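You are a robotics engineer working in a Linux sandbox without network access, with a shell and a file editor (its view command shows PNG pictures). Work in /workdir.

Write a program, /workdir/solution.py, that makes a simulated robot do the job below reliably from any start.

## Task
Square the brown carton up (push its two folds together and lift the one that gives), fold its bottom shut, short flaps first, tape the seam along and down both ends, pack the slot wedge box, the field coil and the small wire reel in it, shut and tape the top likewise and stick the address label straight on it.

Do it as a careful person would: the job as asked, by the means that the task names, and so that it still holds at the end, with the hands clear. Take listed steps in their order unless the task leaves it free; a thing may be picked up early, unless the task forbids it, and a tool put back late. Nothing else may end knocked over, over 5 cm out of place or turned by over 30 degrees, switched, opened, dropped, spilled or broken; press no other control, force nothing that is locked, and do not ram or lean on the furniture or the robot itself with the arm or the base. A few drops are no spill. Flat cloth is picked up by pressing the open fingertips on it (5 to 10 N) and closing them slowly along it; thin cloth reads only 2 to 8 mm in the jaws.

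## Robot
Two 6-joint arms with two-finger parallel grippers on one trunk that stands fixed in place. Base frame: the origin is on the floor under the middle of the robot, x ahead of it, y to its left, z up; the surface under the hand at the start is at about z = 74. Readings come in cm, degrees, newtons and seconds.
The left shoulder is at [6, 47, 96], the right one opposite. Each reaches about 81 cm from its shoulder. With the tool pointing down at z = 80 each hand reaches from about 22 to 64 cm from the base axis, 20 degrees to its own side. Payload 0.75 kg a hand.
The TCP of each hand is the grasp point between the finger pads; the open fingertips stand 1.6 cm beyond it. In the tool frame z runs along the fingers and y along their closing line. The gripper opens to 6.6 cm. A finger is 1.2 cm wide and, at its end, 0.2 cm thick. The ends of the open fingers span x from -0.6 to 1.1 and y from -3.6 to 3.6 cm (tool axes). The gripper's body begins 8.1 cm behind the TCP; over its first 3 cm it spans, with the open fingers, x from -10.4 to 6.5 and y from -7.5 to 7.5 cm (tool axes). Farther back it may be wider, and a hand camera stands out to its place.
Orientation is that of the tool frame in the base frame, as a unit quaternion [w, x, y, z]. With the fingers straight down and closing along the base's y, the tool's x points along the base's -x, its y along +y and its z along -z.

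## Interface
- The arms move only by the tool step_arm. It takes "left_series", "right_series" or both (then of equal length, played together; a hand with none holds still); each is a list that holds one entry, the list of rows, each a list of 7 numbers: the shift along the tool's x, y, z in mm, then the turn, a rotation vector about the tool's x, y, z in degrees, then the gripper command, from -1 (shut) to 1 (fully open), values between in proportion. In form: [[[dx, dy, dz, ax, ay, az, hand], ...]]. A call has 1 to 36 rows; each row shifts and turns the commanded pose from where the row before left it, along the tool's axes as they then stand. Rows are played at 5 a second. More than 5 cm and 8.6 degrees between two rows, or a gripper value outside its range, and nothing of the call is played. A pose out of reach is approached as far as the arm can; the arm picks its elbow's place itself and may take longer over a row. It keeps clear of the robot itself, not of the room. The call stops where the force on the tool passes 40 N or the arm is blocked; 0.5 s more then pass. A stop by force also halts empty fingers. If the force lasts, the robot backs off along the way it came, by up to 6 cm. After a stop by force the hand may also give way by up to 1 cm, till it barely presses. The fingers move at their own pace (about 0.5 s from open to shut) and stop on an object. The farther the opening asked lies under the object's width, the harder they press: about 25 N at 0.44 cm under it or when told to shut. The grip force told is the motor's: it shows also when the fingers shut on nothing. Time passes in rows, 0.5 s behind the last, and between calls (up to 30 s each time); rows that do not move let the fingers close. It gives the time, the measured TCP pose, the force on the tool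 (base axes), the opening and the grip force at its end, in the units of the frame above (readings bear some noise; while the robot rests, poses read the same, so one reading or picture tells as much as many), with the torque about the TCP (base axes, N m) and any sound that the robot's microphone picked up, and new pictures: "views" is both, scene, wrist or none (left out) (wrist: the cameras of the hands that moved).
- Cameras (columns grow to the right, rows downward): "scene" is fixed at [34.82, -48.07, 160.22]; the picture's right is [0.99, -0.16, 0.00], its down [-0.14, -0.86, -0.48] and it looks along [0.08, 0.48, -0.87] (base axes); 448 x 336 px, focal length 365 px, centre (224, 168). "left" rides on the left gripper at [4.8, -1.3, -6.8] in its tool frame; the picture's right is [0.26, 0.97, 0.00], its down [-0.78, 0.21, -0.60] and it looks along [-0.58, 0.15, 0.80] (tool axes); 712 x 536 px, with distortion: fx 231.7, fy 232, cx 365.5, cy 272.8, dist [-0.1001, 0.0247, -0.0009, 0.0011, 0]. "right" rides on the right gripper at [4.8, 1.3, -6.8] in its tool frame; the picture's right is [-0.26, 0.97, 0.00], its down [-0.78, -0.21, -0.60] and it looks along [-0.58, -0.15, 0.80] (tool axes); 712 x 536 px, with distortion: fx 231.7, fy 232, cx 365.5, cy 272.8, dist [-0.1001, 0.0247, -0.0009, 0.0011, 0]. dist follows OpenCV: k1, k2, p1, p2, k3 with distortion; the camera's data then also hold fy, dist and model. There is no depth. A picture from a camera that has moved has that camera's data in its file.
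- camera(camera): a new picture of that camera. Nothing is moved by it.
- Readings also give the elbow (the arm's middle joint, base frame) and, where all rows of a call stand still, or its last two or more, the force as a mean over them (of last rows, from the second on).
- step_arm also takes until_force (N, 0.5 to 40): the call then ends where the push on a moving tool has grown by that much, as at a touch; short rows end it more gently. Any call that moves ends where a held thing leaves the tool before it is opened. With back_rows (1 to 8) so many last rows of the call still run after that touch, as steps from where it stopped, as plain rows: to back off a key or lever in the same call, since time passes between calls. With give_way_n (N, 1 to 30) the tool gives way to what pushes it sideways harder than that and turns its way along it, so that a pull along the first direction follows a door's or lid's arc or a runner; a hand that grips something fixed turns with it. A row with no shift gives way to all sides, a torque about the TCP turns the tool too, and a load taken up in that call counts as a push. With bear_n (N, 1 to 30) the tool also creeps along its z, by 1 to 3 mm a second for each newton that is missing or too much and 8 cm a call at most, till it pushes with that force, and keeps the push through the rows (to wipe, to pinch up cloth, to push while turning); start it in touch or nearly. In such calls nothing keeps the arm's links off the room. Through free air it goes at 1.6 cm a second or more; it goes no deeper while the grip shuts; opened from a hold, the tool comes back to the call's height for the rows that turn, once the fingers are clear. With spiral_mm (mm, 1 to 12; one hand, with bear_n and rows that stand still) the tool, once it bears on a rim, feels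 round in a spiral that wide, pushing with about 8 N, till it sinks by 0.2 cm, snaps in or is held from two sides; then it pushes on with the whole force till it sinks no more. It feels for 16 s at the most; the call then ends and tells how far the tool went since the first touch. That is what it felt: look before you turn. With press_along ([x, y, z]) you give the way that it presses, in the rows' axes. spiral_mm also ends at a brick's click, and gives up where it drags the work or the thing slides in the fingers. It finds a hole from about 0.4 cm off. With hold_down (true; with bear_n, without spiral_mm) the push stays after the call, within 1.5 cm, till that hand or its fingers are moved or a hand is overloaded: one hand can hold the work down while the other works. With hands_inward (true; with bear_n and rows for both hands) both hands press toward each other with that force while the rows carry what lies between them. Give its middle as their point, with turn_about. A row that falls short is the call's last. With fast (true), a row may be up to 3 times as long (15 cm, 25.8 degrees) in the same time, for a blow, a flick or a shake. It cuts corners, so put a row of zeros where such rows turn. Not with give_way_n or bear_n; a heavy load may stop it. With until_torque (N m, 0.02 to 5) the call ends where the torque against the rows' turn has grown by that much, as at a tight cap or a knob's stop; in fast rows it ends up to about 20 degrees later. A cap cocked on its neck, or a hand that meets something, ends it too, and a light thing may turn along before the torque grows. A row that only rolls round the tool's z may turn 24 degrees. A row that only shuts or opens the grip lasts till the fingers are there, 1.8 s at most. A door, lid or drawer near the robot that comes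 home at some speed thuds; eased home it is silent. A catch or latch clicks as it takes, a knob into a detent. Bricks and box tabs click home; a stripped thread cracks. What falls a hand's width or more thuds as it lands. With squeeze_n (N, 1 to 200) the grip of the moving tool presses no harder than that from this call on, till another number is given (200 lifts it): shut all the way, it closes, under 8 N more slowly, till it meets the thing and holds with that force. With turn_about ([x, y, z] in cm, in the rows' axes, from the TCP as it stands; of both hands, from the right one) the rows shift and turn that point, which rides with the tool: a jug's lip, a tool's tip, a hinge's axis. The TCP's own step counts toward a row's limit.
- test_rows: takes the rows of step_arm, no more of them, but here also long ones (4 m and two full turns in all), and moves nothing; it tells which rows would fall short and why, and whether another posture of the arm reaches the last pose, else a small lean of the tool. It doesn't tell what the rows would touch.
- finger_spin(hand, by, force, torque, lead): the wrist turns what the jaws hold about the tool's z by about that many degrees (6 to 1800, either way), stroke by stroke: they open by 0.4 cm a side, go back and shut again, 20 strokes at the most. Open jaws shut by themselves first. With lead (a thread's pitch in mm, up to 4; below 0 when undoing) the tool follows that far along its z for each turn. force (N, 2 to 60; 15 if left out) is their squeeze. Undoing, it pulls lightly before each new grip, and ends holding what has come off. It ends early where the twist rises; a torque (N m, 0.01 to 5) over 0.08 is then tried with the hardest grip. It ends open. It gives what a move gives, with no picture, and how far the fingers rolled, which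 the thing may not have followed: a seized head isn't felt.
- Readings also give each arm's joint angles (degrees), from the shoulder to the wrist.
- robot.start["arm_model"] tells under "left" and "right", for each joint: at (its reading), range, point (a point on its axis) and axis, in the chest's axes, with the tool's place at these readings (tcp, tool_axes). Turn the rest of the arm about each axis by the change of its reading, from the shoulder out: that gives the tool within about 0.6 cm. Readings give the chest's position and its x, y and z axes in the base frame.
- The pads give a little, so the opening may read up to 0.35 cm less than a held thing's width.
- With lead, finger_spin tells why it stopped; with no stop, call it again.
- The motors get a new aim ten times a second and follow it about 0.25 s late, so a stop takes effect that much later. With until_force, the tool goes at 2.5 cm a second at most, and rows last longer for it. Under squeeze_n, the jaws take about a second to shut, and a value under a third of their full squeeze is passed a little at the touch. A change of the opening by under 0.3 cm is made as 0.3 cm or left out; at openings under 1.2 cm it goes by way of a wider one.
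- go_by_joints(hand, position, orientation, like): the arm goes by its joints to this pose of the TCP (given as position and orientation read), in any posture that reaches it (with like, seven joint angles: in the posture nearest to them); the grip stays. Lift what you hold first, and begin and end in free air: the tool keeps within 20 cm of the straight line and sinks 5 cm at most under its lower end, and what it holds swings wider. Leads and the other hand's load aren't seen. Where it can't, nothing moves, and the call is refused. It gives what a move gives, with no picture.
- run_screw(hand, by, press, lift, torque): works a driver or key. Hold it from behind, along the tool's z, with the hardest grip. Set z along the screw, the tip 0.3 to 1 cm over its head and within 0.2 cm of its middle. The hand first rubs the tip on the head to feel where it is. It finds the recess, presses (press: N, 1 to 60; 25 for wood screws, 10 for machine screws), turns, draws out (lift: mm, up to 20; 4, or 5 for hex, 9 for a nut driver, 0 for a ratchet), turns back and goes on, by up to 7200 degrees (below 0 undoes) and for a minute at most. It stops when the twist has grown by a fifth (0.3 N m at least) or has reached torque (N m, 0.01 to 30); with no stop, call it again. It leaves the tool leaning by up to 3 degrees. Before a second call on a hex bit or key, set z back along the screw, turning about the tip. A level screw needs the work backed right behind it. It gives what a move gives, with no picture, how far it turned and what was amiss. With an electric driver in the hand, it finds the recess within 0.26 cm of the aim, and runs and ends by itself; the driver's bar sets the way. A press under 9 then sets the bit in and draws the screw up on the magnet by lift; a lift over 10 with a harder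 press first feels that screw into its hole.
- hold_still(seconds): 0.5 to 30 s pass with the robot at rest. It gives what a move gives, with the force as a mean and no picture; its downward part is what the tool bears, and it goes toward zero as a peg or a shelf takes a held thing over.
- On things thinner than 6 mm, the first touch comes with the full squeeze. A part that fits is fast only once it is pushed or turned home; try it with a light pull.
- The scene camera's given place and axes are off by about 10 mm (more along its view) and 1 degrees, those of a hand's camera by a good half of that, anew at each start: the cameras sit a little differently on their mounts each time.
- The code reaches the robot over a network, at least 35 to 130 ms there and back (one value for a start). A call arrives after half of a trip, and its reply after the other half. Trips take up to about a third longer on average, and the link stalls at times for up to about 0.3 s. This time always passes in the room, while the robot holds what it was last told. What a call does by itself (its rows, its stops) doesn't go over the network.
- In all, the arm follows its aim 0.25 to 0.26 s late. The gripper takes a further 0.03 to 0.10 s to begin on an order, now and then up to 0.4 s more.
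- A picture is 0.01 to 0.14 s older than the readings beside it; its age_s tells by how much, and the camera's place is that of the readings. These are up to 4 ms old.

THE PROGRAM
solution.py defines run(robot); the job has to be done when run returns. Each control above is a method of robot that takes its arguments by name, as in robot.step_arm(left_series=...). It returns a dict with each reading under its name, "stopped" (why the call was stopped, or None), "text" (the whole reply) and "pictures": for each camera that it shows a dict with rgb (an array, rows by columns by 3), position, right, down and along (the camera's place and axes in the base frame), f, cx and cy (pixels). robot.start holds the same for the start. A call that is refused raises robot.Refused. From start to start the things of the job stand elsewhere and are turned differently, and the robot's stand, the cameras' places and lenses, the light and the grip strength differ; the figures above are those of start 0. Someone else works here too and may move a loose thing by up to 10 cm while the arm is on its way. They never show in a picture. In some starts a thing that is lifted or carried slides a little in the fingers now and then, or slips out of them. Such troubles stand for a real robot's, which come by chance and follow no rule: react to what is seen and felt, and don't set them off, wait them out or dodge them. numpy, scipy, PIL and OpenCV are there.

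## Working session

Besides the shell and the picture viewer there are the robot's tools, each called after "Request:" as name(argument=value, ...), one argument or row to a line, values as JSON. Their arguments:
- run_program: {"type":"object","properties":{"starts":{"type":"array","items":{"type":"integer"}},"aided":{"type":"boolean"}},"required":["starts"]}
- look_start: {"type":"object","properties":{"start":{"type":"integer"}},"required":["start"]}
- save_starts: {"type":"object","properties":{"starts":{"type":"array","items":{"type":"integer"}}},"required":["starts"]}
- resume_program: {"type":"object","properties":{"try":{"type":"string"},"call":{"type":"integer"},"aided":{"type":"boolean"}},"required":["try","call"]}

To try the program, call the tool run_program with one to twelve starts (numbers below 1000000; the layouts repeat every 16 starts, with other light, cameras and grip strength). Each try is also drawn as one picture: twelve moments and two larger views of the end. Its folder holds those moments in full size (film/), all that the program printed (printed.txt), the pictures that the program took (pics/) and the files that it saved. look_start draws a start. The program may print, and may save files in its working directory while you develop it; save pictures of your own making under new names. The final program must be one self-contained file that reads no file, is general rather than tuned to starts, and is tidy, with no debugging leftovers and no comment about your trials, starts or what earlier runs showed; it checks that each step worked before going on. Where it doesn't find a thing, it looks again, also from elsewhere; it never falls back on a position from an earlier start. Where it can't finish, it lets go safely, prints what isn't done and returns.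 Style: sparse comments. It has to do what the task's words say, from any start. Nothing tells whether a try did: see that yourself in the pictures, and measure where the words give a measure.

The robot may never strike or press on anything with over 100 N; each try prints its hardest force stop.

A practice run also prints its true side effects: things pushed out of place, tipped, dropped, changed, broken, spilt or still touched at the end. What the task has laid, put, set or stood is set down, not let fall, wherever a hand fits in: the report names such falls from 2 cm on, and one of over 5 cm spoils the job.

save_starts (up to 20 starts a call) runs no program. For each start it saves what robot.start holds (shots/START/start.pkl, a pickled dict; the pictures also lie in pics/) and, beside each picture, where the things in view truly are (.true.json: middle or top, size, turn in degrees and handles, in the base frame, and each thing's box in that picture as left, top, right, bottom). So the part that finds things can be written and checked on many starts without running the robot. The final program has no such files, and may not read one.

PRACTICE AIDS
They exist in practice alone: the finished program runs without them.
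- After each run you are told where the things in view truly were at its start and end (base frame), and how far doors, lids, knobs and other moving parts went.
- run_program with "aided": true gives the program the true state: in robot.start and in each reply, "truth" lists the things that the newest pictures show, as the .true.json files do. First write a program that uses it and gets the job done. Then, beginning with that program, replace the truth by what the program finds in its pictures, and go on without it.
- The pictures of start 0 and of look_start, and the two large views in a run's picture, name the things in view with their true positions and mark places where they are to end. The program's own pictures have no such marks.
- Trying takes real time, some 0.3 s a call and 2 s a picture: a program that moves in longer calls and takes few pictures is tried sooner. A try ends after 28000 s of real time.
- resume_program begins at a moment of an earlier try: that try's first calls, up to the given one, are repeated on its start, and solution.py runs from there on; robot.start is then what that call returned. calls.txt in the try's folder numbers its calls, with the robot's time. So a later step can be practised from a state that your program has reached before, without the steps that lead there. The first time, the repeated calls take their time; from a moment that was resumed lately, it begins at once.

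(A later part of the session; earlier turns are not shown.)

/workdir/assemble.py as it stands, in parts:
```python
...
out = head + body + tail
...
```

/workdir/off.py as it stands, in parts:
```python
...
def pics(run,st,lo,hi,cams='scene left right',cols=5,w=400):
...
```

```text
start 95: the program ran to its end; ended at 635 s after 384 calls; force stops 0; side effects: none; picture: runs/096_start95/film.png
truly, at the start (base frame, cm): brown carton middle [42.4, 6.6, 74.2], turned -88.0 degrees; slot wedge box middle [40.8, 29.5, 76.1], turned -78.0 degrees; brown carton inside top [38.0, 6.5, 81.8], turned -88.0 degrees; field coil middle [48.6, 36.1, 76.2], turned -78.0 degrees; small wire reel middle [50.6, 26.5, 76.5], turned -78.0 degrees; address label middle [36.8, -28.8, 81.5], turned -102.0 degrees; brown carton back bottom flap middle [34.0, -8.6, 75.1], turned to 0.0 degrees (shut 90.0, open 0.0); brown carton right bottom flap middle [34.4, -11.6, 74.4], turned to -0.0 degrees (shut 90.0, open 0.0); brown carton back wall middle [42.9, -8.4, 75.1], turned to 178.0 degrees (shut 90.0, open 0.0); brown carton right wall middle [42.9, -11.4, 74.4], turned to 2.0 degrees (shut 90.0, open 0.0); brown carton front bottom flap middle [33.6, 6.3, 74.2], turned to 0.0 degrees (shut 90.0, open 0.0); brown carton left bottom flap middle [33.9, 9.4, 74.8], turned to 0.0 degrees (shut 90.0, open 0.0); brown carton back top flap middle [51.7, -8.1, 75.1], turned to 0.0 degrees (shut 90.0, open 0.0); brown carton left wall middle [42.3, 9.6, 74.8], turned to 2.0 degrees (shut 90.0, open 0.0); brown carton right top flap middle [51.4, -11.2, 74.4], turned to -0.0 degrees (shut 90.0, open 0.0); packing board middle [45.5, 30.5, 74.3], turned -78.0 degrees
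truly, at the end (base frame, cm): brown carton middle [39.5, 1.0, 79.2], turned -33.0 degrees; address label middle [34.3, -8.7, 84.5], turned -121.0 degrees; label feeder middle [40.1, -29.5, 77.7], turned -102.0 degrees; brown carton back top flap middle [33.6, -8.9, 84.3], turned to 90.2 degrees (shut 90.0, open 0.0); brown carton right top flap middle [41.2, -9.4, 83.9], turned to 90.9 degrees (shut 90.0, open 0.0); brown carton back wall middle [31.5, -12.1, 79.2], turned to 91.6 degrees (shut 90.0, open 0.0); packing board middle [45.5, 30.5, 74.3], turned -78.0 degrees; brown carton right wall middle [44.5, -11.4, 79.2], turned to 88.4 degrees (shut 90.0, open 0.0); brown carton front top flap middle [37.4, -2.2, 84.3], turned to 90.3 degrees (shut 90.0, open 0.0); brown carton left top flap middle [29.8, -1.8, 83.8], turned to 91.0 degrees (shut 90.0, open 0.0); blue tape gun middle [58.8, -40.0, 76.9], turned 95.0 degrees; brown carton left wall middle [26.5, 0.2, 79.2], turned to 88.4 degrees (shut 90.0, open 0.0)
truly, parts that move: brown carton back bottom flap turns from 90 (shut) to 0 (open) degrees: 0 at the start, -1.5 to 90.3 on the way, 90 at the end; brown carton right bottom flap turns from 90 (shut) to 0 (open) degrees: -0 at the start, -0 to 163.9 on the way, 89.7 at the end; brown carton back wall turns from 90 (shut) to 0 (open) degrees: 178 at the start, 45 to 178 on the way, 91.6 at the end; brown carton right wall turns from 90 (shut) to 0 (open) degrees: 2 at the start, 2 to 135 on the way, 88.4 at the end; brown carton front bottom flap turns from 90 (shut) to 0 (open) degrees: 0 at the start, -1.5 to 90.3 on the way, 90 at the end; brown carton left bottom flap turns from 90 (shut) to 0 (open) degrees: 0 at the start, -2.5 to 167 on the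 way, 89.7 at the end; brown carton back top flap turns from 90 (shut) to 0 (open) degrees: 0 at the start, -38.3 to 90.4 on the way, 90.2 at the end; brown carton left wall turns from 90 (shut) to 0 (open) degrees: 2 at the start, 2 to 135 on the way, 88.4 at the end
Done: find the things
Done: square the carton up
Done: fold the bottom shut
Done: tape the bottom
Done: turn the carton over
Done: pack the goods
Done: fold the top shut
Done: tape the top
Done: stick the label on

start 96: the program ran to its end; ended at 599 s after 358 calls; force stops 0; side effects: none; picture: runs/096_start96/film.png
truly, at the start (base frame, cm): brown carton middle [41.8, 6.2, 74.2], turned -72.0 degrees; slot wedge box middle [42.2, 31.7, 76.1], turned -101.0 degrees; brown carton inside top [37.5, 4.8, 81.8], turned -72.0 degrees; field coil middle [52.0, 34.7, 76.2], turned -101.0 degrees; small wire reel middle [50.1, 25.1, 76.5], turned -101.0 degrees; address label middle [34.2, -33.2, 81.5], turned -80.0 degrees; brown carton back bottom flap middle [38.0, -10.8, 75.1], turned to 0.0 degrees (shut 90.0, open 0.0); brown carton front bottom flap middle [33.3, 3.5, 74.2], turned to 0.0 degrees (shut 90.0, open 0.0); packing board middle [46.9, 30.8, 74.3], turned -101.0 degrees; brown carton left bottom flap middle [32.8, 6.5, 74.8], turned to 0.0 degrees (shut 90.0, open 0.0); brown carton left wall middle [40.8, 9.1, 74.8], turned to 2.0 degrees (shut 90.0, open 0.0); brown carton back wall middle [46.4, -8.0, 75.1], turned to 178.0 degrees (shut 90.0, open 0.0); brown carton left top flap middle [48.9, 11.7, 74.8], turned to 0.0 degrees (shut 90.0, open 0.0); brown carton front top flap middle [50.2, 9.0, 74.2], turned to 0.0 degrees (shut 90.0, open 0.0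); label feeder middle [37.4, -32.7, 77.7], turned -80.0 degrees; brown carton back top flap middle [54.9, -5.2, 75.1], turned to 0.0 degrees (shut 90.0, open 0.0)
truly, at the end (base frame, cm): brown carton middle [39.8, 0.9, 79.2], turned -34.0 degrees; address label middle [34.9, -8.4, 84.5], turned -122.0 degrees; label feeder middle [37.4, -32.7, 77.7], turned -80.0 degrees; brown carton back top flap middle [33.9, -9.1, 84.3], turned to 90.1 degrees (shut 90.0, open 0.0); brown carton right top flap middle [41.4, -9.6, 83.8], turned to 91.6 degrees (shut 90.0, open 0.0); brown carton back wall middle [31.8, -12.2, 79.2], turned to 92.4 degrees (shut 90.0, open 0.0); packing board middle [46.9, 30.8, 74.3], turned -101.0 degrees; brown carton right wall middle [44.7, -11.6, 79.2], turned to 87.6 degrees (shut 90.0, open 0.0); brown carton front top flap middle [37.7, -2.3, 84.3], turned to 90.4 degrees (shut 90.0, open 0.0); blue tape gun middle [54.0, -35.0, 76.9], turned 85.0 degrees; brown carton left top flap middle [30.1, -1.8, 83.7], turned to 92.9 degrees (shut 90.0, open 0.0); brown carton left wall middle [26.9, 0.2, 79.2], turned to 87.6 degrees (shut 90.0, open 0.0)
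truly, parts that move: brown carton back bottom flap turns from 90 (shut) to 0 (open) degrees: 0 at the start, -1.5 to 90.4 on the way, 90 at the end; brown carton front bottom flap turns from 90 (shut) to 0 (open) degrees: 0 at the start, -1.5 to 90.4 on the way, 90.1 at the end; brown carton left bottom flap turns from 90 (shut) to 0 (open) degrees: 0 at the start, -1.1 to 170.5 on the way, 89.8 at the end; brown carton left wall turns from 90 (shut) to 0 (open) degrees: 2 at the start, 2 to 135 on the way, 87.6 at the end; brown carton back wall turns from 90 (shut) to 0 (open) degrees: 178 at the start, 45 to 178 on the way, 92.4 at the end; brown carton left top flap turns from 90 (shut) to 0 (open) degrees: 0 at the start, 0 to 170.4 on the way, 92.9 at the end; brown carton front top flap turns from 90 (shut) to 0 (open) degrees: 0 at the start, -34.7 to 90.4 on the way, 90.4 at the end; brown carton back top flap turns from 90 (shut) to 0 (open) degrees: 0 at the start, -38.2 to 90.4 on the way, 90.1 at the end
Done: find the things
Done: square the carton up
Done: fold the bottom shut
Done: tape the bottom
Done: turn the carton over
Done: pack the goods
Done: fold the top shut
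Done: tape the top
Done: stick the label on

start 97: the program ran to its end; ended at 626 s after 387 calls; force stops 0; side effects: none; picture: runs/096_start97/film.png
truly, at the start (base frame, cm): brown carton middle [42.4, 7.5, 74.2], turned -103.0 degrees; slot wedge box middle [43.6, 32.5, 76.1], turned -88.0 degrees; brown carton inside top [38.1, 8.5, 81.8], turned -103.0 degrees; field coil middle [52.4, 37.6, 76.2], turned -88.0 degrees; small wire reel middle [52.7, 27.9, 76.5], turned -88.0 degrees; address label middle [36.6, -31.2, 81.5], turned -101.0 degrees; brown carton back bottom flap middle [30.3, -5.0, 75.1], turned to 0.0 degrees (shut 90.0, open 0.0); brown carton back wall middle [38.9, -7.1, 75.1], turned to 178.0 degrees (shut 90.0, open 0.0); brown carton back top flap middle [47.6, -9.2, 75.1], turned to 0.0 degrees (shut 90.0, open 0.0); brown carton front bottom flap middle [33.8, 9.5, 74.2], turned to 0.0 degrees (shut 90.0, open 0.0); brown carton left bottom flap middle [34.8, 12.4, 74.8], turned to 0.0 degrees (shut 90.0, open 0.0); brown carton left wall middle [43.1, 10.4, 74.8], turned to 2.0 degrees (shut 90.0, open 0.0); packing board middle [48.4, 32.7, 74.3], turned -88.0 degrees; brown carton front top flap middle [51.0, 5.4, 74.2], turned to 0.0 degrees (shut 90.0, open 0.0); brown carton left top flap middle [51.4, 8.4, 74.8], turned to 0.0 degrees (shut 90.0, open 0.0); label feeder middle [39.8, -31.8, 77.7], turned -101.0 degrees
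truly, at the end (base frame, cm): brown carton middle [39.7, 0.5, 79.2], turned -35.0 degrees; address label middle [34.7, -9.4, 84.5], turned -124.0 degrees; label feeder middle [39.8, -31.8, 77.7], turned -101.0 degrees; brown carton back top flap middle [33.5, -9.3, 84.3], turned to 90.2 degrees (shut 90.0, open 0.0); brown carton right top flap middle [41.1, -9.9, 83.9], turned to 90.0 degrees (shut 90.0, open 0.0); brown carton back wall middle [31.4, -12.4, 79.2], turned to 91.8 degrees (shut 90.0, open 0.0); brown carton right wall middle [44.3, -12.0, 79.2], turned to 88.2 degrees (shut 90.0, open 0.0); packing board middle [48.4, 32.7, 74.3], turned -88.0 degrees; brown carton front top flap middle [37.6, -2.7, 84.3], turned to 90.3 degrees (shut 90.0, open 0.0); brown carton left top flap middle [29.9, -2.0, 83.9], turned to 90.4 degrees (shut 90.0, open 0.0); blue tape gun middle [55.7, -37.0, 76.9], turned 87.0 degrees; brown carton left wall middle [26.7, 0.1, 79.2], turned to 88.2 degrees (shut 90.0, open 0.0)
truly, parts that move: brown carton back bottom flap turns from 90 (shut) to 0 (open) degrees: 0 at the start, -2.2 to 90.4 on the way, 90 at the end; brown carton back wall turns from 90 (shut) to 0 (open) degrees: 178 at the start, 45 to 178 on the way, 91.8 at the end; brown carton back top flap turns from 90 (shut) to 0 (open) degrees: 0 at the start, -37.8 to 90.4 on the way, 90.2 at the end; brown carton front bottom flap turns from 90 (shut) to 0 (open) degrees: 0 at the start, -1.5 to 90.4 on the way, 90 at the end; brown carton left bottom flap turns from 90 (shut) to 0 (open) degrees: 0 at the start, -1.5 to 169 on the way, 89.8 at the end; brown carton left wall turns from 90 (shut) to 0 (open) degrees: 2 at the start, 2 to 135 on the way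, 88.2 at the end; brown carton front top flap turns from 90 (shut) to 0 (open) degrees: 0 at the start, -38.7 to 90.4 on the way, 90.3 at the end; brown carton left top flap turns from 90 (shut) to 0 (open) degrees: 0 at the start, 0 to 169 on the way, 90.4 at the end
Done: find the things
Done: square the carton up
Done: fold the bottom shut
Done: tape the bottom
Done: turn the carton over
Done: pack the goods
Done: fold the top shut
Done: tape the top
Done: stick the label on

start 98: the program ran to its end; ended at 584 s after 354 calls; force stops 0; side effects: none; picture: runs/096_start98/film.png
truly, at the start (base frame, cm): brown carton middle [42.0, 6.8, 74.2], turned -101.0 degrees; slot wedge box middle [40.4, 31.4, 76.1], turned -91.0 degrees; brown carton inside top [37.7, 7.6, 81.8], turned -101.0 degrees; field coil middle [49.5, 36.1, 76.2], turned -91.0 degrees; small wire reel middle [49.4, 26.3, 76.5], turned -91.0 degrees; address label middle [36.4, -35.7, 81.5], turned -56.0 degrees; packing board middle [45.2, 31.3, 74.3], turned -91.0 degrees; brown carton back bottom flap middle [30.5, -6.3, 75.1], turned to 0.0 degrees (shut 90.0, open 0.0); brown carton back wall middle [39.2, -7.9, 75.1], turned to 178.0 degrees (shut 90.0, open 0.0); brown carton front bottom flap middle [33.3, 8.4, 74.2], turned to 0.0 degrees (shut 90.0, open 0.0); brown carton left bottom flap middle [34.3, 11.3, 74.8], turned to 0.0 degrees (shut 90.0, open 0.0); brown carton left wall middle [42.6, 9.7, 74.8], turned to 2.0 degrees (shut 90.0, open 0.0); brown carton back top flap middle [48.0, -9.6, 75.1], turned to 0.0 degrees (shut 90.0, open 0.0); brown carton front top flap middle [50.8, 5.1, 74.2], turned to 0.0 degrees (shut 90.0, open 0.0);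 brown carton left top flap middle [50.9, 8.2, 74.8], turned to 0.0 degrees (shut 90.0, open 0.0); label feeder middle [39.1, -33.8, 77.7], turned -56.0 degrees
truly, at the end (base frame, cm): brown carton middle [39.7, 0.8, 79.2], turned -33.0 degrees; address label middle [34.7, -9.1, 84.5], turned -121.0 degrees; label feeder middle [39.1, -33.8, 77.7], turned -56.0 degrees; brown carton back top flap middle [33.9, -9.2, 84.3], turned to 90.2 degrees (shut 90.0, open 0.0); brown carton right top flap middle [41.5, -9.7, 83.9], turned to 90.0 degrees (shut 90.0, open 0.0); brown carton back wall middle [31.9, -12.5, 79.2], turned to 92.3 degrees (shut 90.0, open 0.0); packing board middle [45.2, 31.3, 74.3], turned -91.0 degrees; brown carton right wall middle [44.8, -11.6, 79.2], turned to 87.7 degrees (shut 90.0, open 0.0); brown carton front top flap middle [37.6, -2.4, 84.3], turned to 90.3 degrees (shut 90.0, open 0.0); brown carton left top flap middle [30.1, -2.0, 83.9], turned to 90.8 degrees (shut 90.0, open 0.0); blue tape gun middle [58.8, -39.6, 76.9], turned 99.0 degrees; brown carton left wall middle [26.8, -0.1, 79.2], turned to 87.7 degrees (shut 90.0, open 0.0)
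truly, parts that move: brown carton back bottom flap turns from 90 (shut) to 0 (open) degrees: 0 at the start, -1.5 to 90.3 on the way, 90 at the end; brown carton back wall turns from 90 (shut) to 0 (open) degrees: 178 at the start, 45 to 178 on the way, 92.3 at the end; brown carton front bottom flap turns from 90 (shut) to 0 (open) degrees: 0 at the start, -1.5 to 90.4 on the way, 90.1 at the end; brown carton left bottom flap turns from 90 (shut) to 0 (open) degrees: 0 at the start, -2.4 to 171.9 on the way, 89.8 at the end; brown carton left wall turns from 90 (shut) to 0 (open) degrees: 2 at the start, 2 to 135 on the way, 87.7 at the end; brown carton back top flap turns from 90 (shut) to 0 (open) degrees: 0 at the start, -39.1 to 90.4 on the way, 90.2 at the end; brown carton front top flap turns from 90 (shut) to 0 (open) degrees: 0 at the start, -37.9 to 90.4 on the way, 90.3 at the end; brown carton left top flap turns from 90 (shut) to 0 (open) degrees: 0 at the start, -0.3 to 166.6 on the way, 90.8 at the end
Done: find the things
Done: square the carton up
Done: fold the bottom shut
Done: tape the bottom
Done: turn the carton over
Done: pack the goods
Done: fold the top shut
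Done: tape the top
Done: stick the label on

start 99: the program ran to its end; ended at 617 s after 380 calls; force stops 1, the hardest at 40 N; side effects: none; picture: runs/096_start99/film.png
truly, at the start (base frame, cm): brown carton middle [46.5, 6.7, 74.2], turned -94.0 degrees; slot wedge box middle [43.7, 32.4, 76.1], turned -95.0 degrees; brown carton inside top [42.0, 7.0, 81.8], turned -94.0 degrees; field coil middle [53.1, 36.3, 76.2], turned -95.0 degrees; small wire reel middle [52.2, 26.6, 76.5], turned -95.0 degrees; address label middle [33.7, -32.3, 81.5], turned -100.0 degrees; packing board middle [48.5, 31.9, 74.3], turned -95.0 degrees; brown carton back bottom flap middle [36.6, -7.6, 75.1], turned to 0.0 degrees (shut 90.0, open 0.0); brown carton left bottom flap middle [38.2, 10.3, 74.8], turned to 0.0 degrees (shut 90.0, open 0.0); brown carton left wall middle [46.7, 9.7, 74.8], turned to 2.0 degrees (shut 90.0, open 0.0); brown carton front bottom flap middle [37.6, 7.3, 74.2], turned to 0.0 degrees (shut 90.0, open 0.0); brown carton back wall middle [45.5, -8.2, 75.1], turned to 178.0 degrees (shut 90.0, open 0.0); brown carton right wall middle [45.2, -11.3, 74.4], turned to 2.0 degrees (shut 90.0, open 0.0); brown carton left top flap middle [55.2, 9.1, 74.8], turned to 0.0 degrees (shut 90.0, open 0.0); brown carton front top flap middle [55.4, 6.1, 74.2], turned to 0.0 degrees (shut 90.0, open 0.0); label feeder middle [37.0, -32.9, 77.7], turned -100.0 degrees
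truly, at the end (base frame, cm): brown carton middle [39.4, 0.7, 79.2], turned -34.0 degrees; address label middle [34.4, -9.1, 84.5], turned -123.0 degrees; label feeder middle [37.0, -32.9, 77.7], turned -100.0 degrees; brown carton back top flap middle [33.5, -9.3, 84.3], turned to 90.3 degrees (shut 90.0, open 0.0); brown carton right top flap middle [41.0, -9.8, 83.9], turned to 90.0 degrees (shut 90.0, open 0.0); brown carton back wall middle [31.4, -12.5, 79.2], turned to 92.5 degrees (shut 90.0, open 0.0); brown carton right wall middle [44.3, -11.8, 79.2], turned to 87.5 degrees (shut 90.0, open 0.0); packing board middle [48.5, 31.9, 74.3], turned -95.0 degrees; brown carton front top flap middle [37.2, -2.5, 84.3], turned to 90.3 degrees (shut 90.0, open 0.0); brown carton left top flap middle [29.7, -2.0, 83.9], turned to 90.0 degrees (shut 90.0, open 0.0); blue tape gun middle [56.7, -40.5, 76.9], turned 80.0 degrees; brown carton left wall middle [26.5, 0.0, 79.2], turned to 87.5 degrees (shut 90.0, open 0.0)
truly, parts that move: brown carton back bottom flap turns from 90 (shut) to 0 (open) degrees: 0 at the start, -1.5 to 90.7 on the way, 90 at the end; brown carton left bottom flap turns from 90 (shut) to 0 (open) degrees: 0 at the start, -1.2 to 165.7 on the way, 89.8 at the end; brown carton left wall turns from 90 (shut) to 0 (open) degrees: 2 at the start, 2 to 125 on the way, 87.5 at the end; brown carton front bottom flap turns from 90 (shut) to 0 (open) degrees: 0 at the start, -1.5 to 90.6 on the way, 90.1 at the end; brown carton back wall turns from 90 (shut) to 0 (open) degrees: 178 at the start, 55 to 178 on the way, 92.5 at the end; brown carton right wall turns from 90 (shut) to 0 (open) degrees: 2 at the start, 2 to 125 on the way, 87.5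 at the end; brown carton left top flap turns from 90 (shut) to 0 (open) degrees: 0 at the start, 0 to 166.3 on the way, 90 at the end; brown carton front top flap turns from 90 (shut) to 0 (open) degrees: 0 at the start, -39.2 to 90.3 on the way, 90.3 at the end
Done: find the things
Done: square the carton up
Done: fold the bottom shut
Done: tape the bottom
Done: turn the carton over
Done: pack the goods
Done: fold the top shut
Done: tape the top
Done: stick the label on

start 212: the program ran to its end; ended at 591 s after 372 calls; force stops 0; side effects: none; picture: runs/096_start212/film.png
truly, at the start (base frame, cm): brown carton middle [42.6, 7.3, 74.2], turned -97.0 degrees; slot wedge box middle [43.0, 30.0, 76.1], turned -88.0 degrees; brown carton inside top [38.2, 7.9, 81.8], turned -97.0 degrees; field coil middle [51.9, 35.1, 76.2], turned -88.0 degrees; small wire reel middle [52.1, 25.3, 76.5], turned -88.0 degrees; address label middle [33.4, -30.9, 81.5], turned -100.0 degrees; brown carton back bottom flap middle [32.0, -6.5, 75.1], turned to 0.0 degrees (shut 90.0, open 0.0); brown carton back wall middle [40.8, -7.6, 75.1], turned to 178.0 degrees (shut 90.0, open 0.0); brown carton back top flap middle [49.6, -8.6, 75.1], turned to 0.0 degrees (shut 90.0, open 0.0); brown carton front bottom flap middle [33.8, 8.4, 74.2], turned to 0.0 degrees (shut 90.0, open 0.0); brown carton left bottom flap middle [34.6, 11.3, 74.8], turned to 0.0 degrees (shut 90.0, open 0.0); brown carton left wall middle [43.0, 10.3, 74.8], turned to 2.0 degrees (shut 90.0, open 0.0); label feeder middle [36.6, -31.5, 77.7], turned -100.0 degrees; brown carton front top flap middle [51.4, 6.3, 74.2], turned to 0.0 degrees (shut 90.0, open 0.0); brown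 carton left top flap middle [51.4, 9.3, 74.8], turned to 0.0 degrees (shut 90.0, open 0.0); packing board middle [47.8, 30.2, 74.3], turned -88.0 degrees
truly, at the end (base frame, cm): brown carton middle [39.2, -0.3, 79.2], turned -34.0 degrees; address label middle [33.8, -9.9, 84.5], turned -124.0 degrees; label feeder middle [36.6, -31.5, 77.7], turned -100.0 degrees; brown carton back top flap middle [33.0, -10.0, 84.3], turned to 90.2 degrees (shut 90.0, open 0.0); brown carton right top flap middle [40.7, -10.7, 83.9], turned to 90.9 degrees (shut 90.0, open 0.0); brown carton back wall middle [30.8, -13.2, 79.2], turned to 91.4 degrees (shut 90.0, open 0.0); brown carton right wall middle [43.9, -12.8, 79.2], turned to 88.6 degrees (shut 90.0, open 0.0); packing board middle [47.8, 30.2, 74.3], turned -88.0 degrees; brown carton front top flap middle [37.1, -3.5, 84.3], turned to 90.4 degrees (shut 90.0, open 0.0); brown carton left top flap middle [29.4, -2.8, 83.8], turned to 91.4 degrees (shut 90.0, open 0.0); blue tape gun middle [56.8, -40.4, 76.9], turned 109.0 degrees; brown carton left wall middle [26.2, -0.7, 79.2], turned to 88.6 degrees (shut 90.0, open 0.0)
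truly, parts that move: brown carton back bottom flap turns from 90 (shut) to 0 (open) degrees: 0 at the start, -1.5 to 90.3 on the way, 90 at the end; brown carton back wall turns from 90 (shut) to 0 (open) degrees: 178 at the start, 45 to 178 on the way, 91.4 at the end; brown carton back top flap turns from 90 (shut) to 0 (open) degrees: 0 at the start, -37.7 to 90.4 on the way, 90.2 at the end; brown carton front bottom flap turns from 90 (shut) to 0 (open) degrees: 0 at the start, -1.5 to 90.3 on the way, 90 at the end; brown carton left bottom flap turns from 90 (shut) to 0 (open) degrees: 0 at the start, -0.1 to 168.4 on the way, 89.8 at the end; brown carton left wall turns from 90 (shut) to 0 (open) degrees: 2 at the start, 2 to 135 on the way, 88.6 at the end; brown carton front top flap turns from 90 (shut) to 0 (open) degrees: 0 at the start, -37.1 to 90.4 on the way, 90.4 at the end; brown carton left top flap turns from 90 (shut) to 0 (open) degrees: 0 at the start, 0 to 166.6 on the way, 91.4 at the end
Done: find the things
Done: square the carton up
Done: fold the bottom shut
Done: tape the bottom
Done: turn the carton over
Done: pack the goods
Done: fold the top shut
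Done: tape the top
Done: stick the label on

start 213: the program ran to its end; ended at 551 s after 363 calls; force stops 0; side effects: none; picture: runs/096_start213/film.png
truly, at the start (base frame, cm): brown carton middle [41.8, 6.2, 74.2], turned -79.0 degrees; slot wedge box middle [42.3, 30.9, 76.1], turned -99.0 degrees; brown carton inside top [37.5, 5.4, 81.8], turned -79.0 degrees; field coil middle [52.0, 34.2, 76.2], turned -99.0 degrees; small wire reel middle [50.4, 24.5, 76.5], turned -99.0 degrees; address label middle [36.5, -31.8, 81.5], turned -102.0 degrees; brown carton left wall middle [41.3, 9.2, 74.8], turned to 2.0 degrees (shut 90.0, open 0.0); brown carton left bottom flap middle [32.9, 7.5, 74.8], turned to 0.0 degrees (shut 90.0, open 0.0); packing board middle [47.0, 30.1, 74.3], turned -99.0 degrees; brown carton left top flap middle [49.6, 10.8, 74.8], turned to 0.0 degrees (shut 90.0, open 0.0); brown carton front bottom flap middle [33.1, 4.5, 74.2], turned to 0.0 degrees (shut 90.0, open 0.0); brown carton front top flap middle [50.6, 7.9, 74.2], turned to 0.0 degrees (shut 90.0, open 0.0); brown carton back bottom flap middle [36.0, -10.2, 75.1], turned to 0.0 degrees (shut 90.0, open 0.0); brown carton back wall middle [44.7, -8.5, 75.1], turned to 178.0 degrees (shut 90.0, open 0.0); brown carton back top flap middle [53.4, -6.8, 75.1], turned to 0.0 degrees (shut 90.0, open 0.0); label feeder middle [39.7, -32.5, 77.7], turned -102.0 degrees
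truly, at the end (base frame, cm): brown carton middle [39.3, 0.8, 79.2], turned -33.0 degrees; address label middle [36.5, -31.8, 81.5], turned -102.0 degrees; brown carton left top flap middle [29.6, -1.9, 83.9], turned to 90.5 degrees (shut 90.0, open 0.0); blue tape gun middle [59.5, -51.1, 78.9], turned 141.0 degrees; brown carton front top flap middle [37.2, -2.4, 84.3], turned to 90.3 degrees (shut 90.0, open 0.0); brown carton left wall middle [26.4, 0.1, 79.2], turned to 87.8 degrees (shut 90.0, open 0.0); brown carton back top flap middle [33.4, -9.2, 84.3], turned to 90.2 degrees (shut 90.0, open 0.0); label feeder middle [39.7, -32.5, 77.7], turned -102.0 degrees; brown carton right top flap middle [41.0, -9.7, 83.9], turned to 90.3 degrees (shut 90.0, open 0.0); brown carton back wall middle [31.3, -12.3, 79.2], turned to 92.2 degrees (shut 90.0, open 0.0); brown carton right wall middle [44.2, -11.7, 79.2], turned to 87.8 degrees (shut 90.0, open 0.0); packing board middle [47.0, 30.1, 74.3], turned -99.0 degrees
truly, parts that move: brown carton left wall turns from 90 (shut) to 0 (open) degrees: 2 at the start, 2 to 135 on the way, 87.8 at the end; brown carton left bottom flap turns from 90 (shut) to 0 (open) degrees: 0 at the start, -0.5 to 172 on the way, 89.7 at the end; brown carton left top flap turns from 90 (shut) to 0 (open) degrees: 0 at the start, 0 to 165.9 on the way, 90.5 at the end; brown carton front bottom flap turns from 90 (shut) to 0 (open) degrees: 0 at the start, -1.5 to 90.3 on the way, 90.1 at the end; brown carton front top flap turns from 90 (shut) to 0 (open) degrees: 0 at the start, -40.8 to 90.3 on the way, 90.3 at the end; brown carton back bottom flap turns from 90 (shut) to 0 (open) degrees: 0 at the start, -1.6 to 90.3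 on the way, 90 at the end; brown carton back wall turns from 90 (shut) to 0 (open) degrees: 178 at the start, 45 to 178 on the way, 92.2 at the end; brown carton back top flap turns from 90 (shut) to 0 (open) degrees: 0 at the start, -38.6 to 90.4 on the way, 90.2 at the end
Done: find the things
Done: square the carton up
Done: fold the bottom shut
Done: tape the bottom
Done: turn the carton over
Done: pack the goods
Done: fold the top shut
Stopped because the tape gun was not found. Not done: tape the top, stick the label on.

start 214: the program ran to its end; ended at 616 s after 365 calls; force stops 0; side effects: none; picture: runs/096_start214/film.png
truly, at the start (base frame, cm): brown carton middle [41.5, 6.7, 74.2], turned -86.0 degrees; slot wedge box middle [41.9, 33.3, 76.1], turned -100.0 degrees; brown carton inside top [37.0, 6.4, 81.8], turned -86.0 degrees; field coil middle [51.5, 36.6, 76.2], turned -100.0 degrees; small wire reel middle [49.9, 26.9, 76.5], turned -100.0 degrees; address label middle [34.7, -29.9, 81.5], turned -114.0 degrees; brown carton back bottom flap middle [33.6, -8.9, 75.1], turned to 0.0 degrees (shut 90.0, open 0.0); brown carton back wall middle [42.4, -8.3, 75.1], turned to 178.0 degrees (shut 90.0, open 0.0); brown carton right bottom flap middle [34.2, -11.8, 74.4], turned to -0.0 degrees (shut 90.0, open 0.0); packing board middle [46.6, 32.5, 74.3], turned -100.0 degrees; brown carton right wall middle [42.6, -11.3, 74.4], turned to 2.0 degrees (shut 90.0, open 0.0); brown carton front bottom flap middle [32.6, 6.1, 74.2], turned to 0.0 degrees (shut 90.0, open 0.0); brown carton left bottom flap middle [32.8, 9.1, 74.8], turned to 0.0 degrees (shut 90.0, open 0.0); brown carton left wall middle [41.3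, 9.7, 74.8], turned to 2.0 degrees (shut 90.0, open 0.0); brown carton back top flap middle [51.3, -7.7, 75.1], turned to 0.0 degrees (shut 90.0, open 0.0); brown carton front top flap middle [50.3, 7.3, 74.2], turned to 0.0 degrees (shut 90.0, open 0.0)
truly, at the end (base frame, cm): brown carton middle [39.8, 0.6, 79.2], turned -35.0 degrees; address label middle [34.5, -8.9, 84.5], turned -123.0 degrees; label feeder middle [37.7, -31.2, 77.7], turned -115.0 degrees; brown carton back top flap middle [33.8, -9.3, 84.3], turned to 90.1 degrees (shut 90.0, open 0.0); brown carton right top flap middle [41.3, -10.0, 83.9], turned to 90.0 degrees (shut 90.0, open 0.0); brown carton back wall middle [31.7, -12.4, 79.2], turned to 92.5 degrees (shut 90.0, open 0.0); packing board middle [46.6, 32.5, 74.3], turned -100.0 degrees; brown carton right wall middle [44.6, -12.0, 79.2], turned to 87.5 degrees (shut 90.0, open 0.0); brown carton front top flap middle [37.7, -2.6, 84.3], turned to 90.3 degrees (shut 90.0, open 0.0); brown carton left top flap middle [30.2, -1.9, 83.9], turned to 90.1 degrees (shut 90.0, open 0.0); blue tape gun middle [57.0, -37.6, 76.9], turned 87.0 degrees; brown carton left wall middle [27.0, 0.1, 79.2], turned to 87.5 degrees (shut 90.0, open 0.0)
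truly, parts that move: brown carton back bottom flap turns from 90 (shut) to 0 (open) degrees: 0 at the start, -1.8 to 90.3 on the way, 90 at the end; brown carton back wall turns from 90 (shut) to 0 (open) degrees: 178 at the start, 45 to 178 on the way, 92.5 at the end; brown carton right bottom flap turns from 90 (shut) to 0 (open) degrees: -0 at the start, -0 to 164.9 on the way, 89.7 at the end; brown carton right wall turns from 90 (shut) to 0 (open) degrees: 2 at the start, 2 to 135 on the way, 87.5 at the end; brown carton front bottom flap turns from 90 (shut) to 0 (open) degrees: 0 at the start, -1.5 to 90.3 on the way, 90.1 at the end; brown carton left bottom flap turns from 90 (shut) to 0 (open) degrees: 0 at the start, -2.8 to 172 on the way, 89.8 at the end; brown carton left wall turns from 90 (shut) to 0 (open) degrees: 2 at the start, 2 to 135 on the way, 87.5 at the end; brown carton back top flap turns from 90 (shut) to 0 (open) degrees: 0 at the start, -38.5 to 90.3 on the way, 90.1 at the end
Done: find the things
Done: square the carton up
Done: fold the bottom shut
Done: tape the bottom
Done: turn the carton over
Done: pack the goods
Done: fold the top shut
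Done: tape the top
Done: stick the label on

start 215: the program ran to its end; ended at 575 s after 353 calls; force stops 0; side effects: none; picture: runs/096_start215/film.png
truly, at the start (base frame, cm): brown carton middle [43.4, 7.6, 74.2], turned -73.0 degrees; slot wedge box middle [41.4, 30.9, 76.1], turned -90.0 degrees; brown carton inside top [39.1, 6.3, 81.8], turned -73.0 degrees; field coil middle [50.4, 35.8, 76.2], turned -90.0 degrees; small wire reel middle [50.4, 26.0, 76.5], turned -90.0 degrees; address label middle [36.4, -30.2, 81.5], turned -77.0 degrees; brown carton back bottom flap middle [39.3, -9.3, 75.1], turned to 0.0 degrees (shut 90.0, open 0.0); brown carton front bottom flap middle [34.9, 5.0, 74.2], turned to 0.0 degrees (shut 90.0, open 0.0); brown carton back wall middle [47.8, -6.7, 75.1], turned to 178.0 degrees (shut 90.0, open 0.0); brown carton left bottom flap middle [34.3, 8.0, 74.8], turned to 0.0 degrees (shut 90.0, open 0.0); packing board middle [46.2, 30.9, 74.3], turned -90.0 degrees; brown carton left wall middle [42.5, 10.5, 74.8], turned to 2.0 degrees (shut 90.0, open 0.0); brown carton back top flap middle [56.3, -4.1, 75.1], turned to 0.0 degrees (shut 90.0, open 0.0); label feeder middle [39.6, -29.5, 77.7], turned -77.0 degrees; brown carton front top flap middle [51.8, 10.2, 74.2], turned to 0.0 degrees (shut 90.0, open 0.0); brown carton left top flap middle [50.6, 13.0, 74.8], turned to 0.0 degrees (shut 90.0, open 0.0)
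truly, at the end (base frame, cm): brown carton middle [39.6, 1.0, 79.2], turned -33.0 degrees; address label middle [34.6, -8.5, 84.5], turned -122.0 degrees; label feeder middle [39.6, -29.5, 77.7], turned -77.0 degrees; brown carton back top flap middle [33.5, -8.8, 84.3], turned to 90.1 degrees (shut 90.0, open 0.0); brown carton right top flap middle [41.2, -9.3, 83.9], turned to 90.3 degrees (shut 90.0, open 0.0); brown carton back wall middle [31.4, -12.0, 79.2], turned to 91.0 degrees (shut 90.0, open 0.0); packing board middle [46.2, 31.0, 74.3], turned -90.0 degrees; brown carton right wall middle [44.5, -11.4, 79.2], turned to 89.0 degrees (shut 90.0, open 0.0); brown carton front top flap middle [37.6, -2.2, 84.3], turned to 90.3 degrees (shut 90.0, open 0.0); brown carton left top flap middle [29.8, -1.7, 83.8], turned to 91.1 degrees (shut 90.0, open 0.0); blue tape gun middle [56.6, -39.1, 76.9], turned 86.0 degrees; brown carton left wall middle [26.6, 0.3, 79.2], turned to 89.0 degrees (shut 90.0, open 0.0)
truly, parts that move: brown carton back bottom flap turns from 90 (shut) to 0 (open) degrees: 0 at the start, -2.3 to 90.4 on the way, 90 at the end; brown carton front bottom flap turns from 90 (shut) to 0 (open) degrees: 0 at the start, -1.5 to 90.4 on the way, 90.1 at the end; brown carton back wall turns from 90 (shut) to 0 (open) degrees: 178 at the start, 45 to 178 on the way, 91 at the end; brown carton left bottom flap turns from 90 (shut) to 0 (open) degrees: 0 at the start, 0 to 168.6 on the way, 89.8 at the end; brown carton left wall turns from 90 (shut) to 0 (open) degrees: 2 at the start, 2 to 135 on the way, 89 at the end; brown carton back top flap turns from 90 (shut) to 0 (open) degrees: 0 at the start, -37.3 to 90.4 on the way, 90.1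 at the end; brown carton front top flap turns from 90 (shut) to 0 (open) degrees: 0 at the start, -39.1 to 90.4 on the way, 90.3 at the end; brown carton left top flap turns from 90 (shut) to 0 (open) degrees: 0 at the start, 0 to 167.8 on the way, 91.1 at the end
Done: find the things
Done: square the carton up
Done: fold the bottom shut
Done: tape the bottom
Done: turn the carton over
Done: pack the goods
Done: fold the top shut
Done: tape the top
Done: stick the label on
```

```bash
cd /workdir
ls runs/096_start92/pics | grep png | tail -22 | tr '\n' ' '; python3 - <<'EOF'
from off import *
pics(96,92,222,260,cols=5,w=380)
for st in (92,213):
    L=[l.split() for l in open('/workdir/runs/096_start%d/calls.txt'%st) if l[0].isdigit()]
    t=0; out=[]
    for l in L:
        out.append('c' if l[3]=='camera' else '%s:%.1f'%(l[0],float(l[1])-t)); t=float(l[1])
    print(st,' '.join(out[-(32 if st==92 else 80):]))
EOF
```

```text
207_scene.png 208_left.png 209_right.png 213_scene.png 214_left.png 216_scene.png 217_left.png 222_scene.png 223_right.png 234_scene.png 235_left.png 237_scene.png 238_left.png 244_scene.png 245_left.png 246_right.png 249_scene.png 250_left.png 253_scene.png 254_left.png 256_scene.png 257_left.png 92 202:0.8 203:2.7 204:2.2 205:2.0 206:5.4 207:2.9 c c 210:1.3 c c 213:1.5 214:1.3 215:3.1 216:1.4 217:3.1 c c c 221:3.2 222:3.0 c c 225:1.2 226:3.0 c c 229:3.3 c c 232:1.5 233:1.3
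213 284:2.8 285:2.6 c c c 289:5.7 c c 292:1.5 c c 295:1.8 296:1.3 297:2.0 298:1.5 299:5.4 300:2.8 301:5.4 c c c 305:2.5 306:0.7 307:1.6 308:1.4 309:1.9 310:1.0 311:2.0 312:2.8 313:5.4 314:5.3 315:1.0 316:1.7 317:1.7 318:1.9 319:1.0 320:1.5 321:1.8 322:1.5 323:2.0 324:4.6 325:1.7 326:3.0 327:5.4 328:1.3 329:0.8 330:2.3 331:2.2 332:1.4 c c 335:1.4 336:3.0 c c c 340:1.8 341:3.0 c c 344:1.7 c c 347:1.8 348:1.6 349:2.0 350:2.1 351:1.9 352:3.0 c c 355:1.4 356:5.4 c c 359:4.0 c c 362:3.2 363:1.3
```

View /workdir/tmp/a.png

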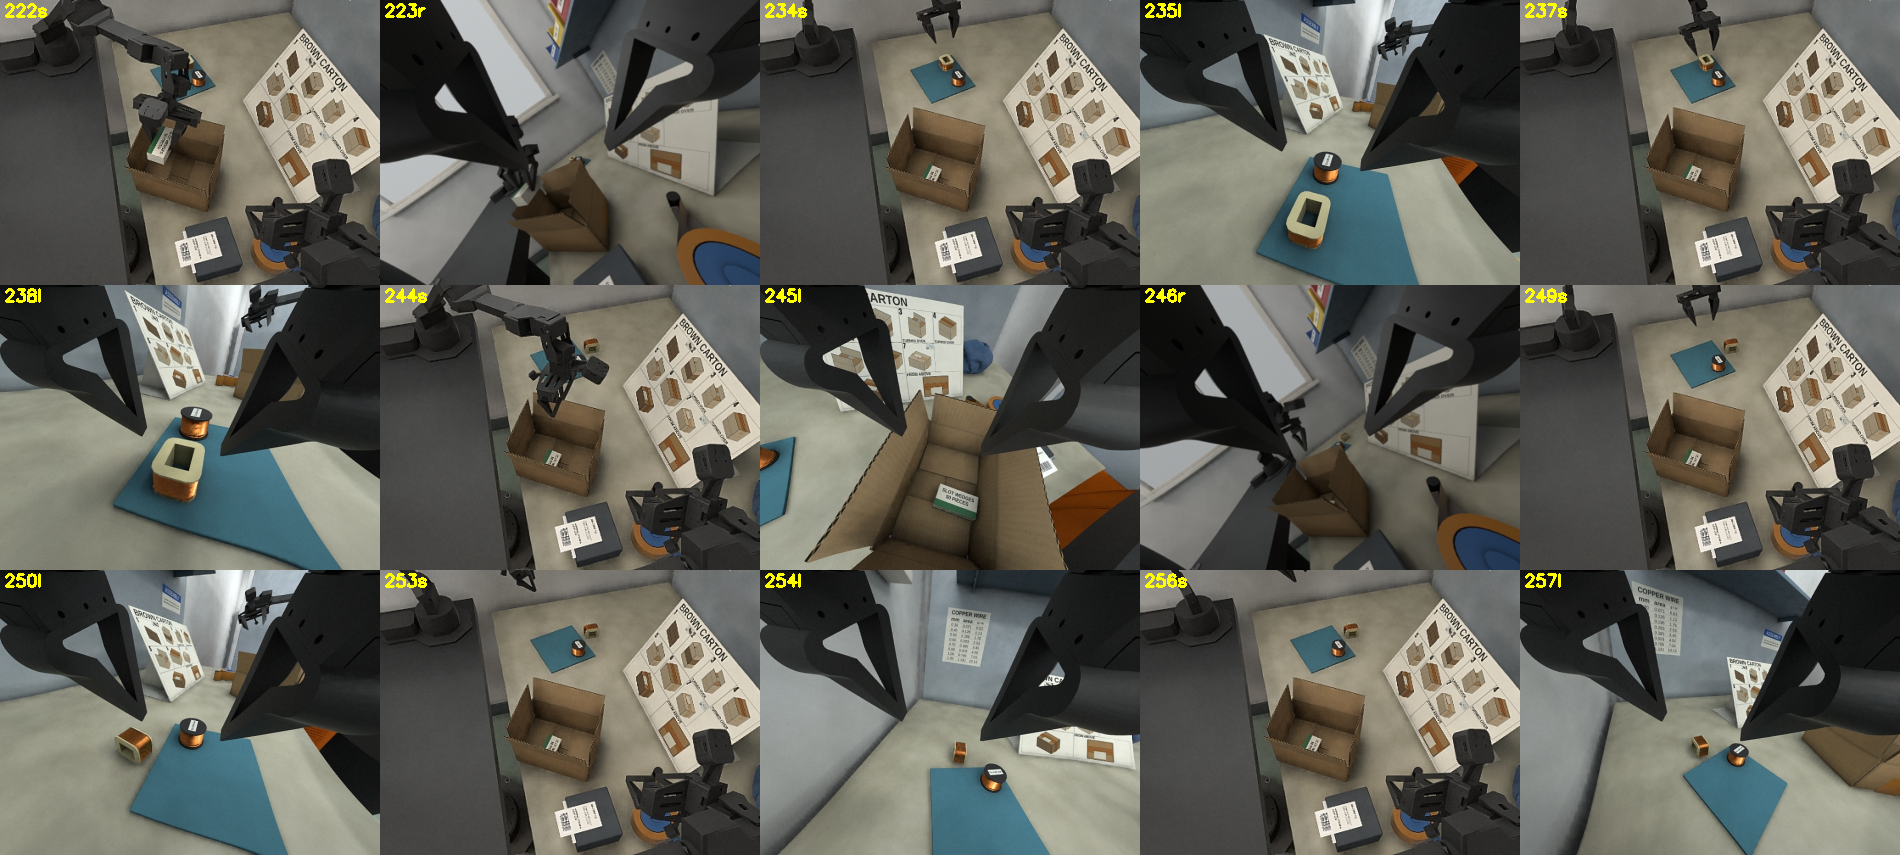

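```bash
cd /workdir && python3 - <<'EOF'
from off import *
pics(96,213,355,420,cols=5,w=380)
EOF
```

```text
(no output)
```

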